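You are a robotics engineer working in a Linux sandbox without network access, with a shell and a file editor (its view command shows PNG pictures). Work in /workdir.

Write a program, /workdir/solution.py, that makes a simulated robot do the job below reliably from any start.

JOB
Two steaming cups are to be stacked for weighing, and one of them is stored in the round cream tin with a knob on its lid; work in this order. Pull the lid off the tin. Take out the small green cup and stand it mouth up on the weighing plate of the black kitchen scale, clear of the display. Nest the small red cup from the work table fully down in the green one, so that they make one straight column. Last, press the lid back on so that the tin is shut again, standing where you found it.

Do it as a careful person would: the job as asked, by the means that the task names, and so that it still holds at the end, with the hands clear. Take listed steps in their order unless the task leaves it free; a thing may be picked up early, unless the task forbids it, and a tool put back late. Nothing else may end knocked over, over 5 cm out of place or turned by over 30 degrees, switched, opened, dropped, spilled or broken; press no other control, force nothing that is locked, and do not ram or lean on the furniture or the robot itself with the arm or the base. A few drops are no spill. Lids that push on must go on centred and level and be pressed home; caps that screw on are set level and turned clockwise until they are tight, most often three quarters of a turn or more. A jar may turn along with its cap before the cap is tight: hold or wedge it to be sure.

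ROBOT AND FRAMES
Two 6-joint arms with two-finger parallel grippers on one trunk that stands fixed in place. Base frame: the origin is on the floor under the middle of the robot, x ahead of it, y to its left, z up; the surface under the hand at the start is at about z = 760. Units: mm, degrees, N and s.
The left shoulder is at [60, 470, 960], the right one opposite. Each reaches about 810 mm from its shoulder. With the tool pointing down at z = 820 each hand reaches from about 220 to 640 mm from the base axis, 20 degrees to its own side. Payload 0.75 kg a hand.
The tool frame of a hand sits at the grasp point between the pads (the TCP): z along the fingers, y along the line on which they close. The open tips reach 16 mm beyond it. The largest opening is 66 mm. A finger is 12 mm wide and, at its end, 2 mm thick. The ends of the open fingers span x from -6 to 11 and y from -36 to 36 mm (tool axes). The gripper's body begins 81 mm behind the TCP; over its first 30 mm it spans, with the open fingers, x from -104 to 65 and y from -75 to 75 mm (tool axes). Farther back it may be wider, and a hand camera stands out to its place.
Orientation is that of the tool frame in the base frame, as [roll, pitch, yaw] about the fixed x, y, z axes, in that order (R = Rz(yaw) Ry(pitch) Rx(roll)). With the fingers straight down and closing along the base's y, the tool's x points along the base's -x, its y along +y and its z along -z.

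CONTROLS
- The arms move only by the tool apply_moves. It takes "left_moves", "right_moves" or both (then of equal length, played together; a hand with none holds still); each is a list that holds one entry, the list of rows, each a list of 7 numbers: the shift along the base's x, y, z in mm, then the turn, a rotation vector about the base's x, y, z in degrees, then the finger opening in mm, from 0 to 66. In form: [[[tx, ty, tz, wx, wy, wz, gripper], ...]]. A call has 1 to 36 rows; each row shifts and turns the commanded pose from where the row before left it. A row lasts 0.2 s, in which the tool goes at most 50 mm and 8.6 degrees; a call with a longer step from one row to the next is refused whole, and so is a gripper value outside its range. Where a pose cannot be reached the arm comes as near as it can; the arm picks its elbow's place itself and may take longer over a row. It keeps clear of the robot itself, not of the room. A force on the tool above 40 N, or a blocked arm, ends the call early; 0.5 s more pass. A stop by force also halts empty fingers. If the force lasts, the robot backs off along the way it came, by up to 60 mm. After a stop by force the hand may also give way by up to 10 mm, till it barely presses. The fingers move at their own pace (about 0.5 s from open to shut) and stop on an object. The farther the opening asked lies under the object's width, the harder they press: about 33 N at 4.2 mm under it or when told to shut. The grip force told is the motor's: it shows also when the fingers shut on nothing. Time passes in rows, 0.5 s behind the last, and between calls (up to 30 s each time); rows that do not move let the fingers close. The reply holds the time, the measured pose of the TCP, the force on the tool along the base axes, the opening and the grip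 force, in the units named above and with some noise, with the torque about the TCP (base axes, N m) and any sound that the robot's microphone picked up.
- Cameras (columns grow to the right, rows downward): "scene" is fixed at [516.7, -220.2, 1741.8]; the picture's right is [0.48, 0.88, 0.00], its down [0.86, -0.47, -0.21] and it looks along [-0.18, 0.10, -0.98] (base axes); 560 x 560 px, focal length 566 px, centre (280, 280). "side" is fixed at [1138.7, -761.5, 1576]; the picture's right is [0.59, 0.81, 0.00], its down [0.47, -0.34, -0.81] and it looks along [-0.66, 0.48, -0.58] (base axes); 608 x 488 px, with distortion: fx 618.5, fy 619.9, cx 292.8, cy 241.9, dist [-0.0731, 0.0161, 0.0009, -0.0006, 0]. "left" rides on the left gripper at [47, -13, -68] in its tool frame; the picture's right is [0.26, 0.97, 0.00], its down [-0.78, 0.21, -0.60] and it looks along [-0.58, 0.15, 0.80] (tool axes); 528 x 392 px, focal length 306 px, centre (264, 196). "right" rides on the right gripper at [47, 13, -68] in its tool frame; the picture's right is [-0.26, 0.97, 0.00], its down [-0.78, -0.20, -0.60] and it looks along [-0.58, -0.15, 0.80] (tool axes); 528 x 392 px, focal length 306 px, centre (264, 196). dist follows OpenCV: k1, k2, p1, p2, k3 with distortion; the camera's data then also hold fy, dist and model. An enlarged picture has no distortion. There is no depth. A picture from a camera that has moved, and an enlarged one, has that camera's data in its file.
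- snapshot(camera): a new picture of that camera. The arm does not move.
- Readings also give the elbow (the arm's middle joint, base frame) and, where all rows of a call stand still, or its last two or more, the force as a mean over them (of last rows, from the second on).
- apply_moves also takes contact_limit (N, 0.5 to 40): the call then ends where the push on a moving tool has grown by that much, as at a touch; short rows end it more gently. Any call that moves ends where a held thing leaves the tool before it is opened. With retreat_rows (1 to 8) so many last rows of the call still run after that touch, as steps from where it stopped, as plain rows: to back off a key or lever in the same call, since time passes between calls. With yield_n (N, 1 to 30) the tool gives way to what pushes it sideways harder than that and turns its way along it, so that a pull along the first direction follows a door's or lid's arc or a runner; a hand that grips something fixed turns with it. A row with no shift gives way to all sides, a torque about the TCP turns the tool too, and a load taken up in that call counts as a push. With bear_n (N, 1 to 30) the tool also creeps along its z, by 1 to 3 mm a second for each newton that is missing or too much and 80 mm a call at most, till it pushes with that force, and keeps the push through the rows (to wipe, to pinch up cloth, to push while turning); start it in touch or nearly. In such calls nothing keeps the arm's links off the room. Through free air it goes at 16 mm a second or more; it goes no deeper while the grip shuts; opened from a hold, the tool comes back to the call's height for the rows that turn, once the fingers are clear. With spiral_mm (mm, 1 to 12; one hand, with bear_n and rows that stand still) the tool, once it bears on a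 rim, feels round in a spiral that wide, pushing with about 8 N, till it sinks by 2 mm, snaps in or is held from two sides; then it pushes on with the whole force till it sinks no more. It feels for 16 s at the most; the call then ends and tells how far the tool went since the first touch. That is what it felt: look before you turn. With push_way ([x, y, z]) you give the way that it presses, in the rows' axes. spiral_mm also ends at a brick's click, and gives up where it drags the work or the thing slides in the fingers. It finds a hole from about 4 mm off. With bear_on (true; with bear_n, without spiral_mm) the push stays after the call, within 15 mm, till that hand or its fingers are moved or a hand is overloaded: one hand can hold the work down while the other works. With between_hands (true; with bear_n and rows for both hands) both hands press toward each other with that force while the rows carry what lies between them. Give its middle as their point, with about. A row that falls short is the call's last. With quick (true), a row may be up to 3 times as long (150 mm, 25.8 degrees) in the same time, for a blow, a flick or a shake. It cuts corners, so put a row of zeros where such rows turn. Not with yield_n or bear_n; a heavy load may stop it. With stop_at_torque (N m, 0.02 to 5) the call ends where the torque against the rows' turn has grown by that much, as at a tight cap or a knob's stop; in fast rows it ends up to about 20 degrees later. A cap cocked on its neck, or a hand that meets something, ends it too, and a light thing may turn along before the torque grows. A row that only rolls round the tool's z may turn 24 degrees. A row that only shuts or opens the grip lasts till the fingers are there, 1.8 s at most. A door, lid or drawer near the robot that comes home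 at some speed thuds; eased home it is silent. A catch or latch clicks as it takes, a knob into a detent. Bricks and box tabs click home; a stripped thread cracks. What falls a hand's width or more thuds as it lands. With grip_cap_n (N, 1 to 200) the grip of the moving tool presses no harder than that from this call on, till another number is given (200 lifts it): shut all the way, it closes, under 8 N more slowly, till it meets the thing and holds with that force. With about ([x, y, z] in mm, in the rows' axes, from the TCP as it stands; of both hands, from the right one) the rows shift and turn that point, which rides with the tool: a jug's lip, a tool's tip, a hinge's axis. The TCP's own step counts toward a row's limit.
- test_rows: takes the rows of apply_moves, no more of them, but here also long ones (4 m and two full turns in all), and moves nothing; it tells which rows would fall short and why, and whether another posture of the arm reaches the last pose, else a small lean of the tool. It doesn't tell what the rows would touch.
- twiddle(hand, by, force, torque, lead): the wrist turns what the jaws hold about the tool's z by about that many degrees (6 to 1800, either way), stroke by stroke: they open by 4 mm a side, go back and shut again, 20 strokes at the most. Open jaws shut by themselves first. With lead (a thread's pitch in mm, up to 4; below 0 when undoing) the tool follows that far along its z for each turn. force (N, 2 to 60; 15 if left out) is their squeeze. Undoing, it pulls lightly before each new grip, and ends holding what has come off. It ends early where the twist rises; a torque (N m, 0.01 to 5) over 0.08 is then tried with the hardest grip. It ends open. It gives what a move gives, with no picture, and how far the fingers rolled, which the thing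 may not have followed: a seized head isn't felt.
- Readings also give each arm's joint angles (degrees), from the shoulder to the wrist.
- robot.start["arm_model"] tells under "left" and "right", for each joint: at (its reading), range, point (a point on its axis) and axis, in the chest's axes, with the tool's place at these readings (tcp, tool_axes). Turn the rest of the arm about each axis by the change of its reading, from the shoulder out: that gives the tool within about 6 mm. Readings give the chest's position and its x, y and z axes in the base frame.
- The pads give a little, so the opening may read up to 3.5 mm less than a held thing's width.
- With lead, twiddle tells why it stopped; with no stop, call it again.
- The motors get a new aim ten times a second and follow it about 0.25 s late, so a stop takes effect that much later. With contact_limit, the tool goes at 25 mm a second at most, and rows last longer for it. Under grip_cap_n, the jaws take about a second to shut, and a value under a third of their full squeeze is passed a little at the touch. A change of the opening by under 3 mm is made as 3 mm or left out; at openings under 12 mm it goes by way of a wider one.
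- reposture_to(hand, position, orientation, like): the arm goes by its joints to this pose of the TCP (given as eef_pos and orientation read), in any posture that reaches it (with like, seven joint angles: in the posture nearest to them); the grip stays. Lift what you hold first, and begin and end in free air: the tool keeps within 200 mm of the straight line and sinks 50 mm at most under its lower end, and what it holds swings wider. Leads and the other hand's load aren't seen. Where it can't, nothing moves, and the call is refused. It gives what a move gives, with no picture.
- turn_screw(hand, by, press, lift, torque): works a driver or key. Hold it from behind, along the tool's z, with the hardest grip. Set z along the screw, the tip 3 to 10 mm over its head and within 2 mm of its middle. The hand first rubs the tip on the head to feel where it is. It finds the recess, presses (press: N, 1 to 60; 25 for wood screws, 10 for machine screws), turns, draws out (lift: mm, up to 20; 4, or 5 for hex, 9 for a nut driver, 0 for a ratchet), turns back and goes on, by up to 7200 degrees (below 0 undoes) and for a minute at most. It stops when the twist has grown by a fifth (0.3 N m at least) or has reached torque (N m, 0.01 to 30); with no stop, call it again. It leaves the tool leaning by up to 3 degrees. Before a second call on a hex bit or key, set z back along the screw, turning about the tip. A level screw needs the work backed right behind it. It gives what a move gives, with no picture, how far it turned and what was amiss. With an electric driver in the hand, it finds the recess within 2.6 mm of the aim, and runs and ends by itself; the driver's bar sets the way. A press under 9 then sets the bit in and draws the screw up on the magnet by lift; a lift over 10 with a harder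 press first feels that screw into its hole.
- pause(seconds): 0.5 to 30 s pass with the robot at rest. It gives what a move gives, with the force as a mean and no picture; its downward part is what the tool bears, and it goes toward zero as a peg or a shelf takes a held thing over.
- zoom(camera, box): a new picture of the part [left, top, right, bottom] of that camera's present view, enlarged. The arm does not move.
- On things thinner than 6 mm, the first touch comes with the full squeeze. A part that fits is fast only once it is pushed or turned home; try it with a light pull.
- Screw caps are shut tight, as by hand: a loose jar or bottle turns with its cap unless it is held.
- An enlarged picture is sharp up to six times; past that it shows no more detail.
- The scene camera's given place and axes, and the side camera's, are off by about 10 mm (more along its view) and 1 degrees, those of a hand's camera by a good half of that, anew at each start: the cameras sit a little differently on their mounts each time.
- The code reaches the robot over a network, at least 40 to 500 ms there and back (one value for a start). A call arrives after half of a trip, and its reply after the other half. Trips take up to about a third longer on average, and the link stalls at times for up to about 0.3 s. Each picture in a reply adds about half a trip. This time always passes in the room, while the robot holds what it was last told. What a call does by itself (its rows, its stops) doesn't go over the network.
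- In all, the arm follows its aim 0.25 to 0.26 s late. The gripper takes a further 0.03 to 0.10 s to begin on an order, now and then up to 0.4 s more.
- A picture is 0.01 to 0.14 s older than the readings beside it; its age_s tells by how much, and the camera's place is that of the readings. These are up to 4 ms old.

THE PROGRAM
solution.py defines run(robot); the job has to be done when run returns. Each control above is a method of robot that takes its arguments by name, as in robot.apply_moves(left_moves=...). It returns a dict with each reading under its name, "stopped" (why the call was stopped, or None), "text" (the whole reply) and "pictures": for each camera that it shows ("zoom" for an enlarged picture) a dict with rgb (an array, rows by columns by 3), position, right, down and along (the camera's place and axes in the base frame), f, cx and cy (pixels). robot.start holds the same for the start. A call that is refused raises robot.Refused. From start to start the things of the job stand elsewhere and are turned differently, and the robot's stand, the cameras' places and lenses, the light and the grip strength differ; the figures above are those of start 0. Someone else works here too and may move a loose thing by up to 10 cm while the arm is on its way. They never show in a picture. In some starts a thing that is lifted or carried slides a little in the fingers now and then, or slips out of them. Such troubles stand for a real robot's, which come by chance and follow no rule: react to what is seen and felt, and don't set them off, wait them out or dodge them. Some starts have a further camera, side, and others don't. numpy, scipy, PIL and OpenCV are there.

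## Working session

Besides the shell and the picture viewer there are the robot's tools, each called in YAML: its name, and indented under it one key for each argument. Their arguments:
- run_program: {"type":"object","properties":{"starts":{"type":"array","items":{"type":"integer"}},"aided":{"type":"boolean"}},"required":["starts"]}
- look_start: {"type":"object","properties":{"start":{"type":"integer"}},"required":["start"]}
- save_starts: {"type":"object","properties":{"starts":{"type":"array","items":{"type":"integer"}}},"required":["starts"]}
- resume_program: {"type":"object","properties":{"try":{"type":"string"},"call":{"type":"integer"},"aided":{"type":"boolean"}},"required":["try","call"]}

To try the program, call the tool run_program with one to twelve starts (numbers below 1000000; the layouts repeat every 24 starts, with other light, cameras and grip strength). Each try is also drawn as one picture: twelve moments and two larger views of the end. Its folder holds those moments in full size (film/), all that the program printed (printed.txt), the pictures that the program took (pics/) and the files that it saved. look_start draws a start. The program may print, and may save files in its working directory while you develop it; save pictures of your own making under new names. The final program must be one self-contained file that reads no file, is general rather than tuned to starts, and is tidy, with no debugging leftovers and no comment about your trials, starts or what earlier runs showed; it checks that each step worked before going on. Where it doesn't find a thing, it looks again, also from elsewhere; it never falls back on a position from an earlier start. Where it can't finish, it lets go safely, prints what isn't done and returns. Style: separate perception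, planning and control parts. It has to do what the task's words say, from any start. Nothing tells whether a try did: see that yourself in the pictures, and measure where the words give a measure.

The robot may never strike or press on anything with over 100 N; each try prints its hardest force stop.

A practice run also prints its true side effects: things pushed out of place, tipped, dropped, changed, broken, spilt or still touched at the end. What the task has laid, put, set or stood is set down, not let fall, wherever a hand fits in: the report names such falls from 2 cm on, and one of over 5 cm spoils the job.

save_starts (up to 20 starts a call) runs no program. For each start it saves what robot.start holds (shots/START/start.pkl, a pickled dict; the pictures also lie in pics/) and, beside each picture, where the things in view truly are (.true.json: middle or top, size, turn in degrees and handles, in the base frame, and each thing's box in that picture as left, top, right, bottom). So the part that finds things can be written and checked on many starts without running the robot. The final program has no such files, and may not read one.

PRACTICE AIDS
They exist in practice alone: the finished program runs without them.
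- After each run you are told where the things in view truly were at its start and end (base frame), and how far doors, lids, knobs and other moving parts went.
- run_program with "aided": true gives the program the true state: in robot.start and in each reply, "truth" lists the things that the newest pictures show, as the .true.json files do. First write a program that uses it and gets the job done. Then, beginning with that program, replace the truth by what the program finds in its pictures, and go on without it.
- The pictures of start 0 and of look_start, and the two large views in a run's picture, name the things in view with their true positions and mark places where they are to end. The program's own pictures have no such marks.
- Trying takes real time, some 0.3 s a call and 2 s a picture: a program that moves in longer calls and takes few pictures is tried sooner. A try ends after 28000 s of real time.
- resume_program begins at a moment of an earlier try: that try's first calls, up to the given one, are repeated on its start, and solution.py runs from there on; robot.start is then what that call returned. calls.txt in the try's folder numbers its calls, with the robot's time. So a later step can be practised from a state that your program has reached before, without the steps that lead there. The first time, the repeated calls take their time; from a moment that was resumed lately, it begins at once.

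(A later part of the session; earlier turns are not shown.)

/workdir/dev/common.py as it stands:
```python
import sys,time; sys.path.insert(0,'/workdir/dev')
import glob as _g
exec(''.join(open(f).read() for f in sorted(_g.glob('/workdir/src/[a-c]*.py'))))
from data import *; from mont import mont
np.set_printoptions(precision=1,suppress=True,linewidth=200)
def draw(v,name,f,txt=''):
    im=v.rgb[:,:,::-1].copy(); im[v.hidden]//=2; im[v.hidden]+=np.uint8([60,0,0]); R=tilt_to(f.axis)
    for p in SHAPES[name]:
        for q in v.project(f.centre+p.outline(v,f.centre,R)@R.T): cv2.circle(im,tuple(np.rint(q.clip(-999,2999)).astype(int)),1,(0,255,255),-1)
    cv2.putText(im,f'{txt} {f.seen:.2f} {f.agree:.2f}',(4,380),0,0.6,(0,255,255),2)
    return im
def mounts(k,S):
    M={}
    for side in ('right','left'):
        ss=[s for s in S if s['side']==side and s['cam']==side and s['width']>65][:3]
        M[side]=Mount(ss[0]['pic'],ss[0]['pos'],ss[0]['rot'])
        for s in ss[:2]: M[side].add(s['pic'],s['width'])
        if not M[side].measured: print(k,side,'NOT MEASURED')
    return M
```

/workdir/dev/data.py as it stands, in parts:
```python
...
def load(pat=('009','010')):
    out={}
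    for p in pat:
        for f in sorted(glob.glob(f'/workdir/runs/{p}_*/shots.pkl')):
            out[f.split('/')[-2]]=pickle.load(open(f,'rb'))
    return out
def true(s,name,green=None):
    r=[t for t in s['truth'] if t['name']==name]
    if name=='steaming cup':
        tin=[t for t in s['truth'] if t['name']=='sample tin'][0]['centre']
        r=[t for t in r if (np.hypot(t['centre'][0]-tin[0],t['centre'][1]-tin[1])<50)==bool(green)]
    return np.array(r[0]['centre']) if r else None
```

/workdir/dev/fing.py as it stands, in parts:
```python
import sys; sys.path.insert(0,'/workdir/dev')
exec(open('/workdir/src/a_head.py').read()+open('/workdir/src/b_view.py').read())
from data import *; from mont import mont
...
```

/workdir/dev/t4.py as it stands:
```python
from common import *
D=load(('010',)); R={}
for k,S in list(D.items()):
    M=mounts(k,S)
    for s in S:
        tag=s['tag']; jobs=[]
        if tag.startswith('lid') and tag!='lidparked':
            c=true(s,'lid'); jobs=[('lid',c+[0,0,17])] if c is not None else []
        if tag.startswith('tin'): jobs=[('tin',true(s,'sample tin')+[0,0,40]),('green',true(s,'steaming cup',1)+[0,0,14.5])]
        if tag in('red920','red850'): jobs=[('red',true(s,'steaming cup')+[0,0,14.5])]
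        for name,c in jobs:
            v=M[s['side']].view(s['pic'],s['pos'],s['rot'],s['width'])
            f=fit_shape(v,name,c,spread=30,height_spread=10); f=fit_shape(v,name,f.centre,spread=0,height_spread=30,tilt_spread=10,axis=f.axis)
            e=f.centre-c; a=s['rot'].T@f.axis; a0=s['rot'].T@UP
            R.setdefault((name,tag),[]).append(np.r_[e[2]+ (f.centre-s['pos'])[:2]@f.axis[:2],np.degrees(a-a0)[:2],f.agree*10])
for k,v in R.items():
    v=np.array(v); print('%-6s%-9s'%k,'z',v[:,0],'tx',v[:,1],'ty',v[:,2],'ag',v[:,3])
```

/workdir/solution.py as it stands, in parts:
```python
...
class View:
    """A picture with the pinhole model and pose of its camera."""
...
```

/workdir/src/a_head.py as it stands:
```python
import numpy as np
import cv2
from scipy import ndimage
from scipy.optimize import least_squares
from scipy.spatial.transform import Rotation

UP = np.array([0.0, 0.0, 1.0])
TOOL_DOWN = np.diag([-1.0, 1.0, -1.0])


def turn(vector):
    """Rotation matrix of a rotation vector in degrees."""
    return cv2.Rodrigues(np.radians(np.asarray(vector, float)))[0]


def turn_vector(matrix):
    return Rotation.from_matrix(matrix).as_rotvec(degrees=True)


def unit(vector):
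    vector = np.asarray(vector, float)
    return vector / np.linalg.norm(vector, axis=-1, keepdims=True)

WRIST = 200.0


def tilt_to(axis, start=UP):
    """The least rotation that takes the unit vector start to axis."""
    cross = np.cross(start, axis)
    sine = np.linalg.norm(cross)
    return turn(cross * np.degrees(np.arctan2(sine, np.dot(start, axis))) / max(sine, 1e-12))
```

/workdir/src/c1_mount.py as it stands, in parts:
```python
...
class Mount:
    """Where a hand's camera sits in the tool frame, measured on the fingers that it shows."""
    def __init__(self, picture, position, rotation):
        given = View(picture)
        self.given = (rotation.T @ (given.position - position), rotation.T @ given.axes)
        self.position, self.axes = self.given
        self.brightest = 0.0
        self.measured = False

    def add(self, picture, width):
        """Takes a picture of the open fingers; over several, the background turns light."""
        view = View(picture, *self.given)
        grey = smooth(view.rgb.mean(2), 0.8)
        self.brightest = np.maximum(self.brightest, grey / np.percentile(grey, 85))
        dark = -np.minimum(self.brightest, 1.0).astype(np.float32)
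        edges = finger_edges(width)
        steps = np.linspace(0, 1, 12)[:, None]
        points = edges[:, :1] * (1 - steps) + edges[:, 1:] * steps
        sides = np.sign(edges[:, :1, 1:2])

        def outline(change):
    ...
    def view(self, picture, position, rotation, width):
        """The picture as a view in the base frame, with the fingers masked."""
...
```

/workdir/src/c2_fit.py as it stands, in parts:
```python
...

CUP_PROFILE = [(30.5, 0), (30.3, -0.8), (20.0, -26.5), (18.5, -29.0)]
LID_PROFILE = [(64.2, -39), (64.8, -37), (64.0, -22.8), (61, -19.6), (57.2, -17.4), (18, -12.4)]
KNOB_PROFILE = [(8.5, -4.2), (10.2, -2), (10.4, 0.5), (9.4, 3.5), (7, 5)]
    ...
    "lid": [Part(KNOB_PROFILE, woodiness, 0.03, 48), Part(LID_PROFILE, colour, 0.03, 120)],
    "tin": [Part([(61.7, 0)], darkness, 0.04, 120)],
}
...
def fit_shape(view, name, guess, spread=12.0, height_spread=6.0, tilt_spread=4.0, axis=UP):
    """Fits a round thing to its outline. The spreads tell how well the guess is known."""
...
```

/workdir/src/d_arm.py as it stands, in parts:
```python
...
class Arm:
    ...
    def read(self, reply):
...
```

```bash
cd /workdir && python3 - <<'EOF'
s=open('src/c2_fit.py').read()
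s=s.replace("[(30.5, 0), (30.3, -0.8), (20.0, -26.5), (18.5, -29.0)]","[(30.0, 0), (30.2, -0.8), (20.0, -26.5), (18.5, -29.0)]")
s=s.replace("[(64.2, -39), (64.8, -37), (64.0, -22.8), (61, -19.6), (57.2, -17.4), (18, -12.4)]","[(64.8, -39), (65.4, -37), (64.6, -22.8), (61.6, -19.6), (57.7, -17.4), (18, -12.4)]")
s=s.replace("[(61.7, 0)]","[(61.5, 0)]")
open('src/c2_fit.py','w').write(s)
import json,numpy as np,glob
for i in range(24):
    T={}
    for f in glob.glob(f'shots/{i}/pics/*.true.json'):
        for t in json.load(open(f))['things']: T[t['name']]=t
    tin=np.array(T['lid']['centre'][:2]); pan=tin+[18,200]; red=np.array(T['steaming cup']['centre'][:2]) if 'steaming cup' in T else np.array([np.nan]*2)
    d=lambda p,s: np.linalg.norm(p-[60,470*s])
    print(i,'tin',tin,'%4.0f'%d(tin,-1),'pan',pan,'R %4.0f L %4.0f'%(d(pan,-1),d(pan,1)),'red',red,'R %4.0f L %4.0f'%(d(red,-1),d(red,1)))
EOF
python3 dev/t4.py
```

```text
0 tin [ 526. -360.]  479 pan [ 544. -160.] R  575 L  794 red [403.  39.] R  614 L  551
1 tin [ 546. -360.]  498 pan [ 564. -160.] R  592 L  807 red [495.  14.] R  651 L  630
2 tin [ 450. -245.]  450 pan [468. -45.] R  589 L  657 red [513. 185.] R  796 L  535
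3 tin [ 338. -110.]  455 pan [356.  90.] R  633 L  482 red [314. 236.] R  750 L  345
4 tin [ 411. -160.]  468 pan [429.  40.] R  629 L  567 red [470. 184.] R  772 L  500
5 tin [ 450. -126.]  520 pan [468.  74.] R  680 L  569 red [432. 214.] R  779 L  452
6 tin [ 378. -110.]  480 pan [396.  90.] R  653 L  507 red [257. 229.] R  726 L  311
7 tin [ 420. -160.]  475 pan [438.  40.] R  635 L  573 red [261. 182.] R  682 L  351
8 tin [ 450. -277.]  435 pan [468. -77.] R  566 L  682 red [502.  91.] R  714 L  582
9 tin [ 328. -160.]  410 pan [346.  40.] R  585 L  516 red [315. 175.] R  694 L  390
10 tin [ 450. -294.]  428 pan [468. -94.] R  555 L  696 red [318. 148.] R  670 L  413
11 tin [ 411. -160.]  468 pan [429.  40.] R  629 L  567 red [354. 194.] R  726 L  403
12 tin [ 450. -279.]  434 pan [468. -79.] R  565 L  684 red [346. 103.] R  640 L  465
13 tin [ 440. -210.]  460 pan [458. -10.] R  608 L  624 red [437. 188.] R  758 L  471
14 tin [ 450. -243.]  451 pan [468. -43.] R  591 L  655 red [369. 139.] R  683 L  453
15 tin [ 450. -335.]  413 pan [ 468. -135.] R  528 L  730 red [345. 142.] R  675 L  435
16 tin [450. -72.]  557 pan [468. 128.] R  724 L  532 red [472. 273.] R  850 L  457
17 tin [ 450. -274.]  436 pan [468. -74.] R  569 L  680 red [430. 112.] R  690 L  515
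18 tin [ 500. -324.]  464 pan [ 518. -124.] R  574 L  750 red [459.  85.] R  684 L  554
19 tin [ 448. -210.]  467 pan [466. -10.] R  614 L  629 red [420. 171.] R  735 L  468
20 tin [ 450. -282.]  433 pan [468. -82.] R  563 L  686 red [527.  79.] R  721 L  609
21 tin [ 449. -210.]  468 pan [467. -10.] R  614 L  629 red [401. 135.] R  694 L  478
22 tin [ 331. -360.]  292 pan [ 349. -160.] R  424 L  693 red [284. -23.] R  500 L  542
23 tin [ 341. -110.]  457 pan [359.  90.] R  635 L  484 red [434. 279.] R  837 L  420
lid   lid120    z [ 0.6  0.2  0.1  0.4 -3.4  2. ] tx [ 0.2 -2.  -3.4 -1.7  1.6  0.9] ty [0.8 2.  0.6 1.  4.5 0.5] ag [8.1 7.7 9.  7.5 7.9 8.1]
lid   lid45     z [ 0.2  0.1 -0.1  0.3 -2.9  2. ] tx [ 0.3 -1.8 -3.2 -1.5  1.6  0.9] ty [0.8 1.9 0.6 0.8 4.3 0.5] ag [7.1 7.  8.  8.3 7.9 8.5]
lid   lid6      z [-0.1 -0.   0.8  0.3 -2.7  1.7] tx [ 0.  -2.1 -3.5 -1.7  1.5  0.6] ty [0.6 1.9 0.6 0.7 4.  0.4] ag [7.3 7.7 7.2 8.5 7.9 7.3]
lid   lidheld   z [ 0.8  0.3  0.3  0.1 -3.   2. ] tx [ 0.7 -1.8 -3.2 -1.8  1.   1. ] ty [ 0.4  3.9 -0.4  0.5  3.8  0.4] ag [7.2 7.3 7.7 7.6 7.8 8. ]
lid   lidup     z [-0.1 -0.5  0.4  0.4 -3.2  2.2] tx [ 0.3 -1.8 -3.2 -1.5  1.3  0.8] ty [ 0.4  3.9 -0.3  0.4  3.9  0.3] ag [6.  8.1 8.  8.  7.7 7.4]
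lid   lidcarry  z [ 0.  -4.4 -0.5 -0.3 -0.9  0.8] tx [ 1.2  0.4 -2.6 -1.8  1.7  1.4] ty [ 0.7 -0.6 -0.1  0.2  4.1  0.4] ag [6.7 2.  5.6 7.3 7.3 7.1]
tin   tin980    z [ 0.3 -0.9 -0.3  0.3 -3.1  1.3] tx [ 2.  -0.6 -0.3  0.9  1.3  2.7] ty [0.3 2.4 1.5 0.7 5.9 0.9] ag [9.6 8.9 9.4 9.6 9.6 8.7]
green tin980    z [-0.4 -0.3 -0.4 -0.7 -2.5  1. ] tx [-0.4 -2.6 -1.1 -0.  -0.1  0.6] ty [1.6 4.6 3.2 1.7 4.2 0.7] ag [9.6 9.2 9.4 9.2 9.2 9.3]
tin   tin920    z [ 0.3 -0.3  0.4  0.6 -2.7  1.4] tx [ 1.  -0.9 -2.1 -0.6  1.7  2.6] ty [0.2 2.2 0.5 0.3 5.6 1.3] ag [9.6 9.2 8.5 9.1 8.3 8.4]
green tin920    z [-0.4 -0.2 -0.  -0.3 -2.9  1.2] tx [-1.1 -2.9 -3.4 -2.5  0.6  0.5] ty [1.3 2.7 1.3 1.9 4.1 0.4] ag [9.2 8.9 8.  9.  8.8 9.1]
tin   tin870    z [ 0.6 -0.4  0.8  0.4 -3.   1.4] tx [ 0.7 -1.2 -2.3 -0.8  2.4  2.4] ty [0.1 1.9 0.7 0.5 4.7 1. ] ag [8.5 9.3 8.6 8.6 8.8 8.4]
green tin870    z [-0.3 -0.5  0.3 -0.4 -2.9  1.2] tx [-1.1 -3.3 -4.5 -2.5  0.3  0.2] ty [1.3 2.1 1.3 1.2 4.  0.3] ag [9.2 9.  9.1 8.9 9.  9.1]
red   red920    z [-1.6 -0.3  1.2 -1.   1.   1.3] tx [-0.9 -3.2 -1.4 -1.4 -1.4 -2.8] ty [-2.4  1.5  0.7  1.  -0.3  7.6] ag [9.6 8.9 9.3 9.2 9.  8.4]
red   red850    z [-2.5 -0.5  0.3 -1.7 -0.3  0.9] tx [-0.8 -2.7 -1.1 -0.6 -0.4 -1.4] ty [-3.4  1.6 -0.   1.4 -0.3  5.9] ag [9.6 9.1 8.  8.6 8.3 7.9]
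```

```bash
cd /workdir && cat > src/d_arm.py <<'EOF'


class Trouble(Exception):
    """A step of the job that cannot be done."""


class Kinematics:
    """Forward and inverse kinematics of one arm, from the robot's own model of it."""

    def __init__(self, model, chest):
        self.joints = [i for i, axis in enumerate(model["axis"]) if np.linalg.norm(axis) > 0.5]
        self.zero = np.array(model["at"])[self.joints]
        self.range = np.array(model["range"])[self.joints]
        self.points = np.array(model["point"])[self.joints] + chest
        self.axes = unit(np.array(model["axis"])[self.joints])
        self.tcp = np.array(model["tcp"]) + chest
        self.tool = Rotation.from_matrix(np.array(model["tool_axes"]).T).as_matrix()
        self.shoulder = self.points[1]

    def forward(self, q):
        rotation, shift, axes, points = np.eye(3), np.zeros(3), [], []
        for axis, point, angle in zip(self.axes, self.points, q - self.zero):
            axes.append(rotation @ axis)
            points.append(rotation @ point + shift)
            step = turn(axis * angle)
            shift = shift + rotation @ (point - step @ point)
            rotation = rotation @ step
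        position, axes = rotation @ self.tcp + shift, np.array(axes)
        jacobian = np.vstack([np.cross(axes, position - np.array(points)).T, axes.T])
        return position, rotation @ self.tool, jacobian

    def inverse(self, position, rotation, q):
        q = np.array(q, float)
        for _ in range(25):
            at, facing, jacobian = self.forward(q)
            error = np.r_[position - at, cv2.Rodrigues(rotation @ facing.T)[0].ravel()]
            step = np.degrees(np.linalg.solve(jacobian, error))
            q += step / max(1.0, np.abs(step).max() / 12)
            if np.abs(step).max() < 2e-3:
                break
        return q

    def within_reach(self, position, rotation):
        """The position, drawn toward the shoulder if the stretched arm would fall short of it."""
        wrist = position - WRIST * rotation[:, 2] - self.shoulder
        spare = np.sqrt(max(FULL_REACH ** 2 - wrist[2] ** 2, 0)) - np.linalg.norm(wrist[:2])
        return position + min(spare, 0) * unit(wrist * [1, 1, 0])


class JointLag:
    """Each joint trails its command by an offset plus a friction band in the direction
    of travel. A Kalman filter keeps track of both."""

    def __init__(self, kin):
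        self.kin = kin
        self.state = np.r_[np.zeros(6), np.ones(6)]
        self.cov = np.diag(np.r_[np.full(6, 0.7), 0.5, 0.15, 0.3, 0.5, 0.5, 0.5] ** 2)

    def design(self, q, way):
        position, rotation, _ = self.kin.forward(q)
        reach = np.linalg.norm((position - 0.7 * WRIST * rotation[:, 2] - self.kin.shoulder)[:2])
        band = np.array([0.14, 0.25 + 0.0018 * reach, 0.42, 0.08, 0.15, 0.1])
        return np.hstack([np.eye(6), np.diag(band * way)])

    def expected(self, q, way):
        return self.design(q, way) @ self.state

    def loosen(self, spread):
        self.cov[:6, :6] += np.eye(6) * spread ** 2

    def update(self, q, way, lag):
        moving = way != 0
        to_joints = np.degrees(np.linalg.inv(self.kin.forward(q)[2]))
        noise = to_joints @ np.diag(np.r_[np.full(3, 0.7), np.radians(np.full(3, 0.2))] ** 2) @ to_joints.T
        design, noise = self.design(q, way)[moving], noise[np.ix_(moving, moving)]
        gain = self.cov @ design.T @ np.linalg.inv(design @ self.cov @ design.T + noise)
        self.state += gain @ np.clip(lag[moving] - design @ self.state, -3, 3)
        self.state = np.r_[np.clip(self.state[:6], -5, 5), np.clip(self.state[6:], 0.3, 2.0)]
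        self.cov -= gain @ design @ self.cov


class Arm:
    """Moves one arm along straight lines, making up for the lag of its joints."""

    STILL = np.array([0.03, 0.06, 0.1, 0.15, 0.15, 0.15])

    def __init__(self, robot, side):
        self.robot, self.side = robot, side
        start = robot.start
        self.kin = Kinematics(start["arm_model"][side], np.array(start["chest position"]))
        self.lag = JointLag(self.kin)
        self.read(start)
        self.opening = self.width
        self.aim, self.q_aim = (self.position, self.rotation), self.q.copy()

    def read(self, reply):
        side = self.side
        self.position = np.array(reply[side + "_eef_pos"], float)
        self.rotation = Rotation.from_euler("xyz", reply[side + "_orientation"], degrees=True).as_matrix()
        self.width = reply[side + "_width"]
        self.force = np.array(reply.get(side + "_mean force", reply[side + "_contact_force"]))
        self.q = self.kin.inverse(self.position, self.rotation,
                                  np.array(reply[side + "_joint angles"])[self.kin.joints])
        self.stopped = reply["stopped"]
        self.reply = reply

    def command(self, aims, rest=2, **options):
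        """Sends joint aims as rows, split where a step would be too long."""
        rows = []
        for q in aims:
            position, rotation, _ = self.kin.forward(q)
            shift, spin = position - self.aim[0], turn_vector(rotation @ self.aim[1].T)
            parts = int(max(np.linalg.norm(shift) / 48, np.linalg.norm(spin) / 8.3)) + 1
            rows += [[*map(float, np.r_[shift, spin] / parts), float(self.opening)]] * parts
            self.aim, self.q_aim = (position, rotation), q
        rows += [[0.0] * 6 + [float(self.opening)]] * rest
        for first in range(0, len(rows), 36):
            self.read(self.robot.apply_moves(**{self.side + "_moves": [rows[first:first + 36]]}, **options))
            if self.stopped:
                self.aim, self.q_aim = (self.position, self.rotation), self.q.copy()
                self.lag.loosen(0.7)
                break

    def follow(self, poses, rest=2, learn=True):
        """Takes the tool through the poses, one a row."""
        q, aim, reached, way, aims = self.q, self.q_aim, self.q.copy(), np.zeros(6), []
        for position, rotation in poses:
            q = self.kin.inverse(self.kin.within_reach(position, rotation), rotation, q)
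            going = np.abs(q - reached) > self.STILL
            way = np.where(going, np.sign(q - reached), way)
            reached = np.where(going, q, reached)
            aim = np.where(going, q + self.lag.expected(q, way), aim)
            aims.append(aim)
        self.lag.loosen(0.03 + 0.01 * np.abs(q - self.q).max())
        self.command(aims, rest)
        if learn and way.any() and not self.stopped:
            self.lag.update(self.q, way, self.q_aim - self.q)

    def line(self, position, rotation, step):
        spin = turn_vector(rotation @ self.rotation.T)
        shift = np.asarray(position, float) - self.position
        count = int(max(np.linalg.norm(shift) / step, np.linalg.norm(spin) / 7)) + 1
        return [(self.position + shift * t, turn(spin * t) @ self.rotation)
                for t in np.arange(1, count + 1) / count]

    def move(self, position, rotation, step=30, rest=2, learn=True):
        self.follow(self.line(position, rotation, step), rest, learn)

    def settle(self, position, rotation, tolerance=1.2, step=30, tries=3):
        """Moves to a pose in free air and corrects what is left."""
        for _ in range(tries):
            self.move(position, rotation, step)
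            if np.linalg.norm(self.position - position) < tolerance:
                break

    def relax(self):
        """Takes the strain out of the joints, so that the tool stays put when it is freed."""
        self.command([self.q + self.lag.expected(self.q, np.zeros(6))], rest=1)

    def grip(self, opening, **options):
        self.opening = opening
        self.command([], rest=2, **options)

    def facing(self, point, lean=0.0):
        """Tool orientation at a point: closing across the arm, leaning outward by lean."""
        return self.heading(point) @ turn([0, -lean, 0]) @ TOOL_DOWN

    def heading(self, point):
        away = np.asarray(point)[:2] - self.kin.shoulder[:2]
        return turn(UP * np.degrees(np.arctan2(away[1], away[0])))
EOF
cat > src/e_hand.py <<'EOF'


class Hand(Arm):
    """An arm with its camera. The camera tells how far the readings are off the true vertical."""

    def __init__(self, robot, side):
        super().__init__(robot, side)
        picture = robot.start["pictures"][side]
        self.mount = Mount(picture, self.position, self.rotation)
        self.mount.add(picture, self.width)
        self.skew = UP

    def look(self):
        picture = self.robot.snapshot(camera=self.side)["pictures"][self.side]
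        if self.width > OPEN - 1 and self.mount.pictures < 4:
            self.mount.add(picture, self.width)
        return self.mount.view(picture, self.position, self.rotation, self.width)

    def up(self, point):
        return self.heading(point) @ self.skew

    def level(self, point, lean=0.0):
        return tilt_to(self.up(point)) @ self.facing(point, lean)

    def measure(self, name, guess, spread, view=None):
        """The pose of a round thing that stands upright near the guess, or None."""
        fit = fit_shape(view or self.look(), name, guess, spread, 10, 4, self.up(guess))
        print('    measure', name, fit.centre - guess, np.degrees(fit.axis[:2]), '%.2f %.2f' % (fit.seen, fit.agree))
        if fit.seen < 0.25 or fit.agree < 0.5 or fit.tilt > 12:
            return None
        self.skew = unit(0.3 * self.skew + 0.7 * self.heading(guess).T @ fit.axis)
        return fit.centre
EOF
python3 - <<'EOF'
s=open('/workdir/src/a_head.py').read()
s=s.replace("\nWRIST = 200.0\n","").replace("TOOL_DOWN = np.diag([-1.0, 1.0, -1.0])\n","TOOL_DOWN = np.diag([-1.0, 1.0, -1.0])\nOPEN = 66.0\nWRIST = 200.0\nFULL_REACH = 600.0\n")
open('/workdir/src/a_head.py','w').write(s)
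s=open('/workdir/src/c1_mount.py').read()
s=s.replace("        self.measured = False\n","        self.pictures, self.measured = 0, False\n").replace("        view = View(picture, *self.given)\n","        self.pictures += 1\n        view = View(picture, *self.given)\n")
open('/workdir/src/c1_mount.py','w').write(s)
EOF
cat > dev/x0.py <<'EOF'

import pickle
np.set_printoptions(precision=1, suppress=True, linewidth=200)
class Lab:
    def __init__(s, robot):
        s.robot=robot; s.L,s.R=Hand(robot,'left'),Hand(robot,'right'); s.truth=robot.start['truth']; s.shots=[]
        s.tin0=s.thing('sample tin')
    def refresh(s):
        t=s.robot.snapshot(camera='scene')['truth']
        s.truth=t
    def all(s,n): return [t for t in s.truth if t['name']==n]
    def thing(s,n):
        a=s.all(n); return np.array(a[0].get('centre',a[0].get('top'))) if a else None
    def snap(s,a,tag,cam=None):
        r=s.robot.snapshot(camera=cam or a.side); s.truth=r['truth']
        s.shots.append(dict(tag=tag,side=a.side,pic=list(r['pictures'].values())[0],cam=cam or a.side,pos=a.position,rot=a.rotation,width=a.width,truth=r['truth']))
    def tell(s,a,tag,names):
        s.snap(a,tag)
        print(tag,'tcp',a.position,'w %.1f'%a.width,'F',a.force,a.stopped or '',a.reply.get('sound',''),[(t['name'],t['centre'],t.get('tilt')) for t in s.truth if t['name'] in names])
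    def aside(s,a):
        p=np.array([300,480*(1 if a.side=='left' else -1),1080.]); a.move(p,a.facing(p))
    def save(s): pickle.dump(s.shots,open('shots.pkl','wb'))
    def home(s,a,name,c,dists,lean=0,off=(0,0,0)):
        spread=30
        for d in dists:
            r=a.level(c,lean); a.move(c+r@(np.array(off,float)-[0,0,d]),r)
            m=a.measure(name,c,spread); spread=10
            if m is not None: c=m
        return c
    def take_lid(s,k):
        R=s.R; R.grip(66)
        k=s.home(R,'lid',k,(120,50,25)); R.grip(45); r=R.level(k)
        R.settle(k+r@[-2.5,0,-6],r,step=10); k=R.measure('lid',k,6); R.settle(k+r@[-2.5,0,-6],R.level(k),step=10)
        R.grip(0); return k
EOF
cat > dev/e7.py <<'EOF'
def run(robot):
    s=Lab(robot); L,R=s.L,s.R; N=('lid','sample tin')
    s.aside(L); k=s.take_lid(np.r_[s.tin0[:2],865]); p0,r0=R.position,R.rotation; up=R.up(k)
    s.tell(R,'held',N)
    for dx,dy in ((0,0),(0,2),(3,0),(0,-4),(-5,0),(0,7)):
        R.move(R.position+up*35,r0,step=6); s.tell(R,'up',N)
        tin=s.thing('sample tin')
        if tin is None: s.refresh(); tin=s.thing('sample tin')
        goal=p0+(tin-s.tin0)*[1,1,0]+r0@[dx,dy,0]
        print('--- offset',dx,dy,'tin shift',tin-s.tin0)
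        R.settle(goal+up*22,r0,step=10); s.tell(R,'over',N)
        for h in (14,8,2,-4,-12,-20,-30):
            R.move(goal+up*h,r0,step=4,learn=False); s.tell(R,'h%d'%h,N)
            if 'click' in R.reply['text'] or 'sound' in R.reply['text']: print(R.reply['text'])
        R.relax(); s.tell(R,'relaxed',N)
    s.save()
EOF
cat src/*.py dev/x0.py dev/e7.py > solution.py
```

```text
(no output)
```

run_program:
  starts: [3]
  aided: true

```text
start 3: the program ran to its end; ended at 150 s after 145 calls; force stops 7, the hardest at 49 N; side effects: tub/cap is still touched; picture: runs/012_start3/film.png
truly, at the start (base frame, mm): sample tin middle [338.0, -110.0, 800.0], turned -90.0 degrees; kitchen scale pan top [356.0, 90.0, 778.0], turned -90.0 degrees; steaming cup middle [314.0, 236.0, 775.0], turned 65.0 degrees; lid middle [338.0, -110.0, 848.0], turned -90.0 degrees; kitchen scale middle [338.0, 90.0, 769.0], turned -90.0 degrees; kitchen scale tare button middle [252.0, 35.0, 779.0], slid to -0.0 (shut 0.0, open 2.0)
truly, at the end (base frame, mm): sample tin middle [346.0, -101.0, 800.0], turned -94.0 degrees; kitchen scale pan top [356.0, 90.0, 778.0], turned -90.0 degrees; steaming cup middle [314.0, 236.0, 775.0], turned 65.0 degrees; lid middle [342.0, -94.0, 862.0], turned -91.0 degrees; kitchen scale tare button middle [252.0, 35.0, 779.0], slid to -0.0 (shut 0.0, open 2.0); kitchen scale middle [338.0, 90.0, 769.0], turned -90.0 degrees; noodle press plunger middle [439.0, 578.0, 800.0], turned -127.0 degrees; mesh steaming mat middle [355.0, 606.0, 767.0], its own corners [[271.0, 757.0, 774.0], [219.0, 494.0, 774.0], [489.0, 512.0, 765.0], [493.0, 744.0, 773.0]], 100% lying open; bamboo tray middle [376.0, 599.0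, 765.0], turned -57.0 degrees; dial middle [728.0, -220.0, 808.0], turned to 0.0 degrees (shut 0.0, open 355.0); kitchen timer middle [728.0, -220.0, 777.0], turned -90.0 degrees
truly, parts that move: kitchen scale tare button slides from 0 (shut) to 2 (open) mm: -0 at the start, -0 to -0 on the way, -0 at the end; dial turns from 0 (shut) to 355 (open) degrees: 0 at the start, 0 to 0 on the way, 0 at the end
0 F [ 0.4  5.1 23.7]   [('sample tin', [343.0, -104.0, 800.0], 0), ('lid', [346.0, -99.0, 860.0], 3)]
h-12 tcp [348.  -87.4 877.7] w 19.0 F [-3.1  0.1 30.4]   [('sample tin', [343.0, -104.0, 800.0], 0), ('lid', [347.0, -98.0, 859.0], 5)]
h-20 tcp [348.6 -86.7 876.9] w 19.0 F [-7.4 -3.4 37.5]   [('sample tin', [344.0, -104.0, 800.0], 0), ('lid', [347.0, -97.0, 858.0], 6)]
h-30 tcp [348.7 -86.2 877. ] w 19.0 F [3.9 6.4 4.8] stopped in row 10 (right hand): the force on the tool passed its limit at 42 N (the readings are from after the stop); the commanded pose is now the measured one  [('sample tin', [344.0, -103.0, 800.0], 0), ('lid', [348.0, -97.0, 858.0], 6)]
relaxed tcp [348.5 -86.7 877.2] w 19.0 F [5.6 8.  0.9]   [('sample tin', [344.0, -103.0, 800.0], 0), ('lid', [348.0, -98.0, 858.0], 6)]
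up tcp [346.2 -86.8 912.7] w 19.0 F [ 0.6  0.1 -8.8]   [('sample tin', [344.0, -103.0, 800.0], 0), ('lid', [344.0, -97.0, 894.0], 8)]
--- offset 0 7 tin shift [6. 7. 0.]
over tcp [338.6 -88.  889.7] w 19.0 F [2.2 1.7 4.5]   [('sample tin', [344.0, -103.0, 800.0], 0), ('lid', [337.0, -99.0, 870.0], 8)]
h14 tcp [339.7 -88.6 883.3] w 19.0 F [0.6 2.7 6.4]   [('sample tin', [344.0, -103.0, 800.0], 0), ('lid', [339.0, -99.0, 864.0], 2)]
h8 tcp [340.1 -87.4 880.4] w 19.0 F [1.9 2.4 9.7]   [('sample tin', [344.0, -103.0, 800.0], 0), ('lid', [340.0, -97.0, 861.0], 1)]
h2 tcp [340.5 -87.  879.9] w 19.0 F [ 0.1  3.  15.6]   [('sample tin', [344.0, -103.0, 800.0], 0), ('lid', [340.0, -97.0, 861.0], 2)]
h-4 tcp [340.8 -86.8 879.7] w 19.0 F [-5.1 -2.9 23. ]   [('sample tin', [344.0, -103.0, 800.0], 0), ('lid', [341.0, -97.0, 861.0], 2)]
h-12 tcp [341.3 -86.1 879.6] w 19.0 F [-2.5  1.6 34. ]   [('sample tin', [345.0, -103.0, 800.0], 0), ('lid', [341.0, -96.0, 861.0], 2)]
h-20 tcp [341.5 -85.3 880.1] w 19.0 F [3.1 4.8 4.7] stopped in row 9 (right hand): the force on the tool passed its limit at 49 N (the readings are from after the stop); the commanded pose is now the measured one  [('sample tin', [345.0, -102.0, 800.0], 0), ('lid', [342.0, -95.0, 861.0], 2)]
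h-30 tcp [341.9 -84.5 880.4] w 19.0 F [4.1 5.7 5.1] stopped in row 9 (right hand): the force on the tool passed its limit at 47 N (the readings are from after the stop); the commanded pose is now the measured one  [('sample tin', [346.0, -101.0, 800.0], 0), ('lid', [342.0, -95.0, 861.0], 2)]
relaxed tcp [341.7 -84.9 881.5] w 19.0 F [-2.1 -2.7 -1.5]   [('sample tin', [346.0, -101.0, 800.0], 0), ('lid', [342.0, -95.0, 862.0], 2)]
```

```bash
cd /workdir && sed -e "s/'sample tin'/T/; s/'lid'/L/; s/(the readings.*measured one//" runs/012_start3/printed.txt | cut -c1-230
```

```text
    measure lid [10.7  4.2 -2.4] [-4.4  1.5] 0.68 0.90
    measure lid [-5.8  3.6  0.1] [-4.5  1. ] 0.52 0.81
    measure lid [-2.2  1.1  0.6] [-4.4  0.7] 0.45 0.85
    measure lid [-2.   0.5 -0.1] [-4.2  0.6] 0.38 0.82
held tcp [339.2 -99.6 868.3] w 20.1 F [-0.9 -1.6  4.2]   [(T, [338.0, -110.0, 800.0], 0), (L, [338.0, -110.0, 848.0], 0)]
up tcp [ 336.  -100.5  903.4] w 20.1 F [ 0.2  0.1 -9.2]   [(T, [338.0, -111.0, 800.0], 0), (L, [334.0, -111.0, 883.0], 0)]
--- offset 0 0 tin shift [ 0. -1.  0.]
over tcp [ 337.2 -100.4  889.5] w 20.1 F [ -8.6 -11.2  -0.6]   [(T, [338.0, -111.0, 800.0], 0), (L, [336.0, -111.0, 869.0], 0)]
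h14 tcp [ 337.2 -100.4  881.9] w 20.1 F [1.5 3.4 6.4]   [(T, [338.0, -111.0, 800.0], 0), (L, [336.0, -111.0, 862.0], 0)]
h8 tcp [ 337.8 -100.4  875.2] w 19.7 F [-4.9 -6.4  2.2]   [(T, [338.0, -111.0, 800.0], 0), (L, [338.0, -111.0, 855.0], 4)]
h2 tcp [338.7 -99.7 870.8] w 19.7 F [0.3 1.7 6.2]   [(T, [339.0, -111.0, 800.0], 0), (L, [338.0, -110.0, 851.0], 3)]
h-4 tcp [339.5 -99.8 867.1] w 19.0 F [ 2.   5.5 12.2]   [(T, [338.0, -110.0, 800.0], 0), (L, [338.0, -110.0, 848.0], 0)]
h-12 tcp [339.7 -99.5 866.8] w 19.0 F [-0.1  3.  21.3]   [(T, [338.0, -110.0, 800.0], 0), (L, [338.0, -110.0, 848.0], 0)]
h-20 tcp [339.9 -99.3 866.7] w 18.7 F [-2.1  0.1 30.8]   [(T, [338.0, -110.0, 800.0], 0), (L, [338.0, -110.0, 848.0], 0)]
h-30 tcp [340.1 -98.8 866.9] w 18.7 F [-11.6 -10.6  37.9] stopped in row 10 (right hand): the force on the tool passed its limit at 44 N   [(T, [339.0, -109.0, 800.0], 0), (L, [339.0, -109.0, 848.0], 0)]
relaxed tcp [339.8 -98.1 867.1] w 18.7 F [-0.4 -0.6 -1. ]   [(T, [339.0, -109.0, 800.0], 0), (L, [339.0, -109.0, 848.0], 0)]
up tcp [338.5 -94.5 904. ] w 18.7 F [ 0.1  0.2 -9.2]   [(T, [340.0, -108.0, 800.0], 0), (L, [337.0, -105.0, 885.0], 1)]
--- offset 0 2 tin shift [2. 2. 0.]
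over tcp [337.9 -96.5 890.2] w 18.7 F [ 8.7 13.2 -3.7]   [(T, [340.0, -108.0, 800.0], 0), (L, [336.0, -108.0, 872.0], 2)]
h14 tcp [338.9 -96.9 882.2] w 18.7 F [0.9 2.4 4.9]   [(T, [340.0, -108.0, 800.0], 0), (L, [337.0, -108.0, 863.0], 1)]
h8 tcp [340.8 -95.5 880.5] w 18.7 F [-0.6 -1.   6.9]   [(T, [340.0, -108.0, 800.0], 0), (L, [339.0, -106.0, 862.0], 1)]
h2 tcp [340.7 -94.8 879.4] w 19.0 F [ 4.4  8.4 18.1]   [(T, [340.0, -108.0, 800.0], 0), (L, [339.0, -106.0, 861.0], 1)]
h-4 tcp [341.1 -94.5 879.4] w 19.0 F [-5.1 -2.1 21.4]   [(T, [340.0, -108.0, 800.0], 0), (L, [340.0, -105.0, 860.0], 2)]
h-12 tcp [342.  -93.3 878.5] w 19.0 F [-8.3 -5.  27.3]   [(T, [341.0, -107.0, 800.0], 0), (L, [341.0, -104.0, 859.0], 3)]
h-20 tcp [342.9 -91.6 877.5] w 19.4 F [-5.7  0.1 35.2]   [(T, [342.0, -106.0, 801.0], 1), (L, [342.0, -103.0, 858.0], 5)]
h-30 tcp [343.3 -90.1 878.4] w 19.4 F [2.4 5.3 4.5] stopped in row 10 (right hand): the force on the tool passed its limit at 42 N   [(T, [343.0, -105.0, 801.0], 1), (L, [343.0, -101.0, 859.0], 4)]
relaxed tcp [343.3 -90.  878.7] w 19.4 F [1.3 3.2 2.4]   [(T, [343.0, -104.0, 800.0], 0), (L, [343.0, -101.0, 859.0], 4)]
up tcp [342.5 -87.5 913.9] w 19.0 F [-0.2 -0.9 -8.5]   [(T, [343.0, -104.0, 800.0], 0), (L, [341.0, -99.0, 895.0], 6)]
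--- offset 3 0 tin shift [5. 6. 0.]
over tcp [340.1 -95.9 888.7] w 19.0 F [ -7.2 -10.1  -0.1]   [(T, [343.0, -104.0, 800.0], 0), (L, [338.0, -107.0, 870.0], 6)]
h14 tcp [341.2 -95.5 882.2] w 19.0 F [0.1 1.3 6.4]   [(T, [343.0, -104.0, 800.0], 0), (L, [340.0, -106.0, 863.0], 1)]
h8 tcp [341.4 -95.5 878.2] w 19.0 F [0.3 2.4 8.5]   [(T, [343.0, -104.0, 800.0], 0), (L, [341.0, -105.0, 859.0], 2)]
h2 tcp [342.  -96.1 869.7] w 19.0 F [1.3 3.5 4.9]   [(T, [342.0, -105.0, 800.0], 0), (L, [342.0, -106.0, 851.0], 2)]
h-4 tcp [342.4 -95.7 866.7] w 18.7 F [2.2 3.4 7.6]   [(T, [342.0, -106.0, 800.0], 0), (L, [342.0, -106.0, 848.0], 1)]
h-12 tcp [343.  -95.6 866.5] w 18.7 F [ 1.6  5.4 21. ]   [(T, [342.0, -106.0, 800.0], 0), (L, [342.0, -106.0, 848.0], 0)]
h-20 tcp [343.2 -95.5 866.4] w 18.7 F [-1.4  2.6 30.3]   [(T, [342.0, -106.0, 800.0], 0), (L, [342.0, -106.0, 848.0], 0)]
h-30 tcp [343.2 -95.2 866.7] w 18.7 F [-8.8 -5.8 39.1] stopped in row 10 (right hand): the force on the tool passed its limit at 43 N   [(T, [342.0, -105.0, 800.0], 0), (L, [342.0, -105.0, 848.0], 0)]
relaxed tcp [343.1 -95.2 866.7] w 18.7 F [ 7.3 12.4  2.1]   [(T, [342.0, -105.0, 800.0], 0), (L, [342.0, -105.0, 848.0], 0)]
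up tcp [341.4 -94.6 902. ] w 18.7 F [ 0.5 -0.4 -8.8]   [(T, [342.0, -106.0, 800.0], 0), (L, [340.0, -105.0, 883.0], 1)]
--- offset 0 -4 tin shift [4. 4. 0.]
over tcp [345.4 -98.5 889.5] w 18.7 F [11.2 14.8 -2.7]   [(T, [342.0, -106.0, 800.0], 0), (L, [344.0, -109.0, 871.0], 1)]
h14 tcp [345.2 -98.4 881.9] w 18.7 F [1.5 2.5 5.4]   [(T, [342.0, -106.0, 800.0], 0), (L, [344.0, -109.0, 863.0], 1)]
h8 tcp [345.7 -98.1 879.8] w 18.7 F [ 3.3  3.3 10.1]   [(T, [342.0, -105.0, 800.0], 0), (L, [344.0, -108.0, 861.0], 1)]
h2 tcp [346.  -97.9 879.4] w 19.0 F [ 5.   5.  18.9]   [(T, [342.0, -105.0, 800.0], 0), (L, [345.0, -108.0, 861.0], 1)]
h-4 tcp [346.4 -96.9 879.2] w 19.0 F [ 2.4  0.6 22.2]   [(T, [342.0, -105.0, 800.0], 0), (L, [345.0, -107.0, 860.0], 1)]
h-12 tcp [347.  -97.2 878.3] w 19.0 F [-3.4 -5.6 28.2]   [(T, [342.0, -105.0, 800.0], 0), (L, [346.0, -106.0, 859.0], 3)]
h-20 tcp [348.1 -96.8 876.9] w 19.4 F [-0.9 -4.8 37.5]   [(T, [343.0, -104.0, 800.0], 0), (L, [346.0, -106.0, 858.0], 4)]
h-30 tcp [348.1 -96.3 877.8] w 19.4 F [5.6 5.7 5.4] stopped in row 10 (right hand): the force on the tool passed its limit at 40 N   [(T, [344.0, -104.0, 800.0], 0), (L, [347.0, -105.0, 858.0], 4)]
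relaxed tcp [348.  -96.5 878. ] w 19.4 F [ 2.2  1.7 -1.1]   [(T, [344.0, -104.0, 800.0], 0), (L, [347.0, -105.0, 859.0], 3)]
up tcp [344.5 -96.7 913.4] w 19.0 F [ 0.5 -0.2 -8.7]   [(T, [343.0, -104.0, 800.0], 0), (L, [342.0, -106.0, 894.0], 3)]
--- offset -5 0 tin shift [5. 6. 0.]
over tcp [346.3 -89.9 891. ] w 19.0 F [-2.3 -2.5 -8.2]   [(T, [343.0, -104.0, 800.0], 0), (L, [344.0, -100.0, 872.0], 3)]
h14 tcp [346.4 -89.5 882.4] w 19.0 F [1.4 3.  5.8]   [(T, [343.0, -104.0, 800.0], 0), (L, [345.0, -100.0, 863.0], 3)]
h8 tcp [347.1 -88.8 880.6] w 19.0 F [0.9 2.4 8.3]   [(T, [343.0, -104.0, 800.0], 0), (L, [346.0, -99.0, 862.0], 2)]
h2 tcp [347.3 -88.7 879. ] w 19.0 F [ 1.5  5.7 16.8]   [(T, [343.0, -104.0, 800.0], 0), (L, [346.0, -99.0, 860.0], 2)]
h-4 tcp [347.5 -88.3 878.6] w 19.0 F [ 0.4  5.1 23.7]   [(T, [343.0, -104.0, 800.0], 0), (L, [346.0, -99.0, 860.0], 3)]
h-12 tcp [348.  -87.4 877.7] w 19.0 F [-3.1  0.1 30.4]   [(T, [343.0, -104.0, 800.0], 0), (L, [347.0, -98.0, 859.0], 5)]
h-20 tcp [348.6 -86.7 876.9] w 19.0 F [-7.4 -3.4 37.5]   [(T, [344.0, -104.0, 800.0], 0), (L, [347.0, -97.0, 858.0], 6)]
h-30 tcp [348.7 -86.2 877. ] w 19.0 F [3.9 6.4 4.8] stopped in row 10 (right hand): the force on the tool passed its limit at 42 N   [(T, [344.0, -103.0, 800.0], 0), (L, [348.0, -97.0, 858.0], 6)]
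relaxed tcp [348.5 -86.7 877.2] w 19.0 F [5.6 8.  0.9]   [(T, [344.0, -103.0, 800.0], 0), (L, [348.0, -98.0, 858.0], 6)]
up tcp [346.2 -86.8 912.7] w 19.0 F [ 0.6  0.1 -8.8]   [(T, [344.0, -103.0, 800.0], 0), (L, [344.0, -97.0, 894.0], 8)]
--- offset 0 7 tin shift [6. 7. 0.]
over tcp [338.6 -88.  889.7] w 19.0 F [2.2 1.7 4.5]   [(T, [344.0, -103.0, 800.0], 0), (L, [337.0, -99.0, 870.0], 8)]
h14 tcp [339.7 -88.6 883.3] w 19.0 F [0.6 2.7 6.4]   [(T, [344.0, -103.0, 800.0], 0), (L, [339.0, -99.0, 864.0], 2)]
h8 tcp [340.1 -87.4 880.4] w 19.0 F [1.9 2.4 9.7]   [(T, [344.0, -103.0, 800.0], 0), (L, [340.0, -97.0, 861.0], 1)]
h2 tcp [340.5 -87.  879.9] w 19.0 F [ 0.1  3.  15.6]   [(T, [344.0, -103.0, 800.0], 0), (L, [340.0, -97.0, 861.0], 2)]
h-4 tcp [340.8 -86.8 879.7] w 19.0 F [-5.1 -2.9 23. ]   [(T, [344.0, -103.0, 800.0], 0), (L, [341.0, -97.0, 861.0], 2)]
h-12 tcp [341.3 -86.1 879.6] w 19.0 F [-2.5  1.6 34. ]   [(T, [345.0, -103.0, 800.0], 0), (L, [341.0, -96.0, 861.0], 2)]
h-20 tcp [341.5 -85.3 880.1] w 19.0 F [3.1 4.8 4.7] stopped in row 9 (right hand): the force on the tool passed its limit at 49 N   [(T, [345.0, -102.0, 800.0], 0), (L, [342.0, -95.0, 861.0], 2)]
h-30 tcp [341.9 -84.5 880.4] w 19.0 F [4.1 5.7 5.1] stopped in row 9 (right hand): the force on the tool passed its limit at 47 N   [(T, [346.0, -101.0, 800.0], 0), (L, [342.0, -95.0, 861.0], 2)]
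relaxed tcp [341.7 -84.9 881.5] w 19.0 F [-2.1 -2.7 -1.5]   [(T, [346.0, -101.0, 800.0], 0), (L, [342.0, -95.0, 862.0], 2)]
```

```bash
cd /workdir && cat >> dev/x0.py <<'EOF'
    def down(s,a,goal,r,up,tag,N,hs=(6,0,-4,-8)):
        a.settle(goal+up*20,r,step=12)
        for h in hs:
            a.move(goal+up*h,r,step=4,learn=False); s.tell(a,'%s h%d short %.1f'%(tag,h,(a.position-goal-up*h)@up),N)
            if (a.position-goal-up*h)@up>3: break
        a.relax()
    def park_lid(s,spot):
        R=s.R; up=R.up(spot); R.move(R.position+up*40,R.rotation,step=6); r=R.level(spot)
        R.move(spot+[0,0,150],r); s.down(R,spot+[0,0,45],r,up,'park',('lid',)); R.grip(66); R.move(spot+[0,0,200],r)
    def inside(s,a,name,c,dists=(130,70),lean=0):
        a.grip(66); c=s.home(a,name,c,dists,lean); a.grip(15); r=a.level(c,lean)
        a.settle(c+r@[-2.5,0,-30],r,step=15); a.settle(c+r@[-2.5,0,-1],r,step=10); a.grip(45); s.tell(a,'inside',('steaming cup',))
        return c
    def outside(s,a,name,c,lean,depth=5,cap=10):
        a.grip(66); c=s.home(a,name,c,(110,60,35),lean); r=a.level(c,lean); up=a.up(c); out=a.heading(c)[:,0]
        tip=c-up*depth-r@[2.5,0,16]
        a.settle(tip-out*28+up*15,r,step=15); a.settle(tip-out*22,r,step=15); m=a.measure(name,c,4)
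        if m is not None: tip+=m-c; c=m
        a.settle(tip-out*18,r,step=5,tolerance=0.8)
        a.settle(tip,r,step=5); s.tell(a,'around',('steaming cup',)); a.grip(50,grip_cap_n=cap); s.tell(a,'outside %.1f'%a.reply[a.side+'_grasp_force'],('steaming cup',))
        return c
EOF
cat > dev/e8.py <<'EOF'
def run(robot):
    s=Lab(robot); L,R=s.L,s.R; C=('steaming cup',)
    red=s.thing('steaming cup')+[0,0,14]; pan=s.thing('kitchen scale pan')
    s.aside(L); k=s.take_lid(np.r_[s.tin0[:2],865]); off=k-np.r_[s.tin0[:2],865]
    s.park_lid(np.r_[s.tin0[:2],760]+[0,-190,0]+off*[0,0,1])
    c=s.inside(R,'green',k-[0,0,72],(170,110,75))
    R.move(c+R.up(c)*95,R.level(c),step=12); s.tell(R,'lifted',C)
    goal=pan+[0,0,29]+off; lean=float(np.clip((np.linalg.norm(goal[:2]-[60,-470])-590)/3.3,0,20)); print('lean',lean)
    R.move(goal+[0,0,90],R.level(goal,lean)); s.down(R,goal,R.level(goal,lean),R.up(goal),'set',C,(10,6,2,-2,-6))
    R.grip(15); s.tell(R,'released',C); R.move(R.position+[0,0,60],R.rotation,step=10); s.tell(R,'away',C); s.aside(R)
    for mode,lean,dx,dy in (('in',0,0,0),('out',0,0,0),('out',15,3,3),('out',25,0,-5),('in',0,6,0),('in',10,0,0)):
        print('=====',mode,lean,dx,dy)
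        L.grip(66); L.move(goal+[0,0,140],L.level(goal,lean)); g=s.home(L,'green',goal,(100,45),lean)
        L.move(g+[0,0,100],L.level(goal,lean))
        c=s.inside(L,'red',red,lean=lean) if mode=='in' else s.outside(L,'red',red,lean)
        held=L.rotation.T@(c-L.position)
        L.move(L.position+L.up(c)*65,L.rotation,step=10); s.tell(L,'lifted',C)
        r=L.level(g,lean); tgt=g+L.up(g)*6-r@held+r@[dx,dy,0]
        L.move(tgt+[0,0,45],r); s.tell(L,'over',C); s.down(L,tgt,r,L.up(g),'nest',C,(10,5,0,-4,-8))
        L.grip(15 if mode=='in' else 66); s.tell(L,'released',C); L.move(L.position+[0,0,50],L.rotation,step=10); L.grip(66); s.tell(L,'away',C)
        c=s.inside(L,'red',g+[0,0,6],(60,)); L.move(L.position+[0,0,50],L.rotation,step=10); s.tell(L,'unnest',C)
        L.move(red+[0,0,70],L.level(red)); s.down(L,red,L.level(red),L.up(red),'back',C); L.grip(15); L.move(red+[0,0,100],L.level(red),step=15)
    s.save()
EOF
cat src/*.py dev/x0.py dev/e8.py > solution.py
```

```text
(no output)
```

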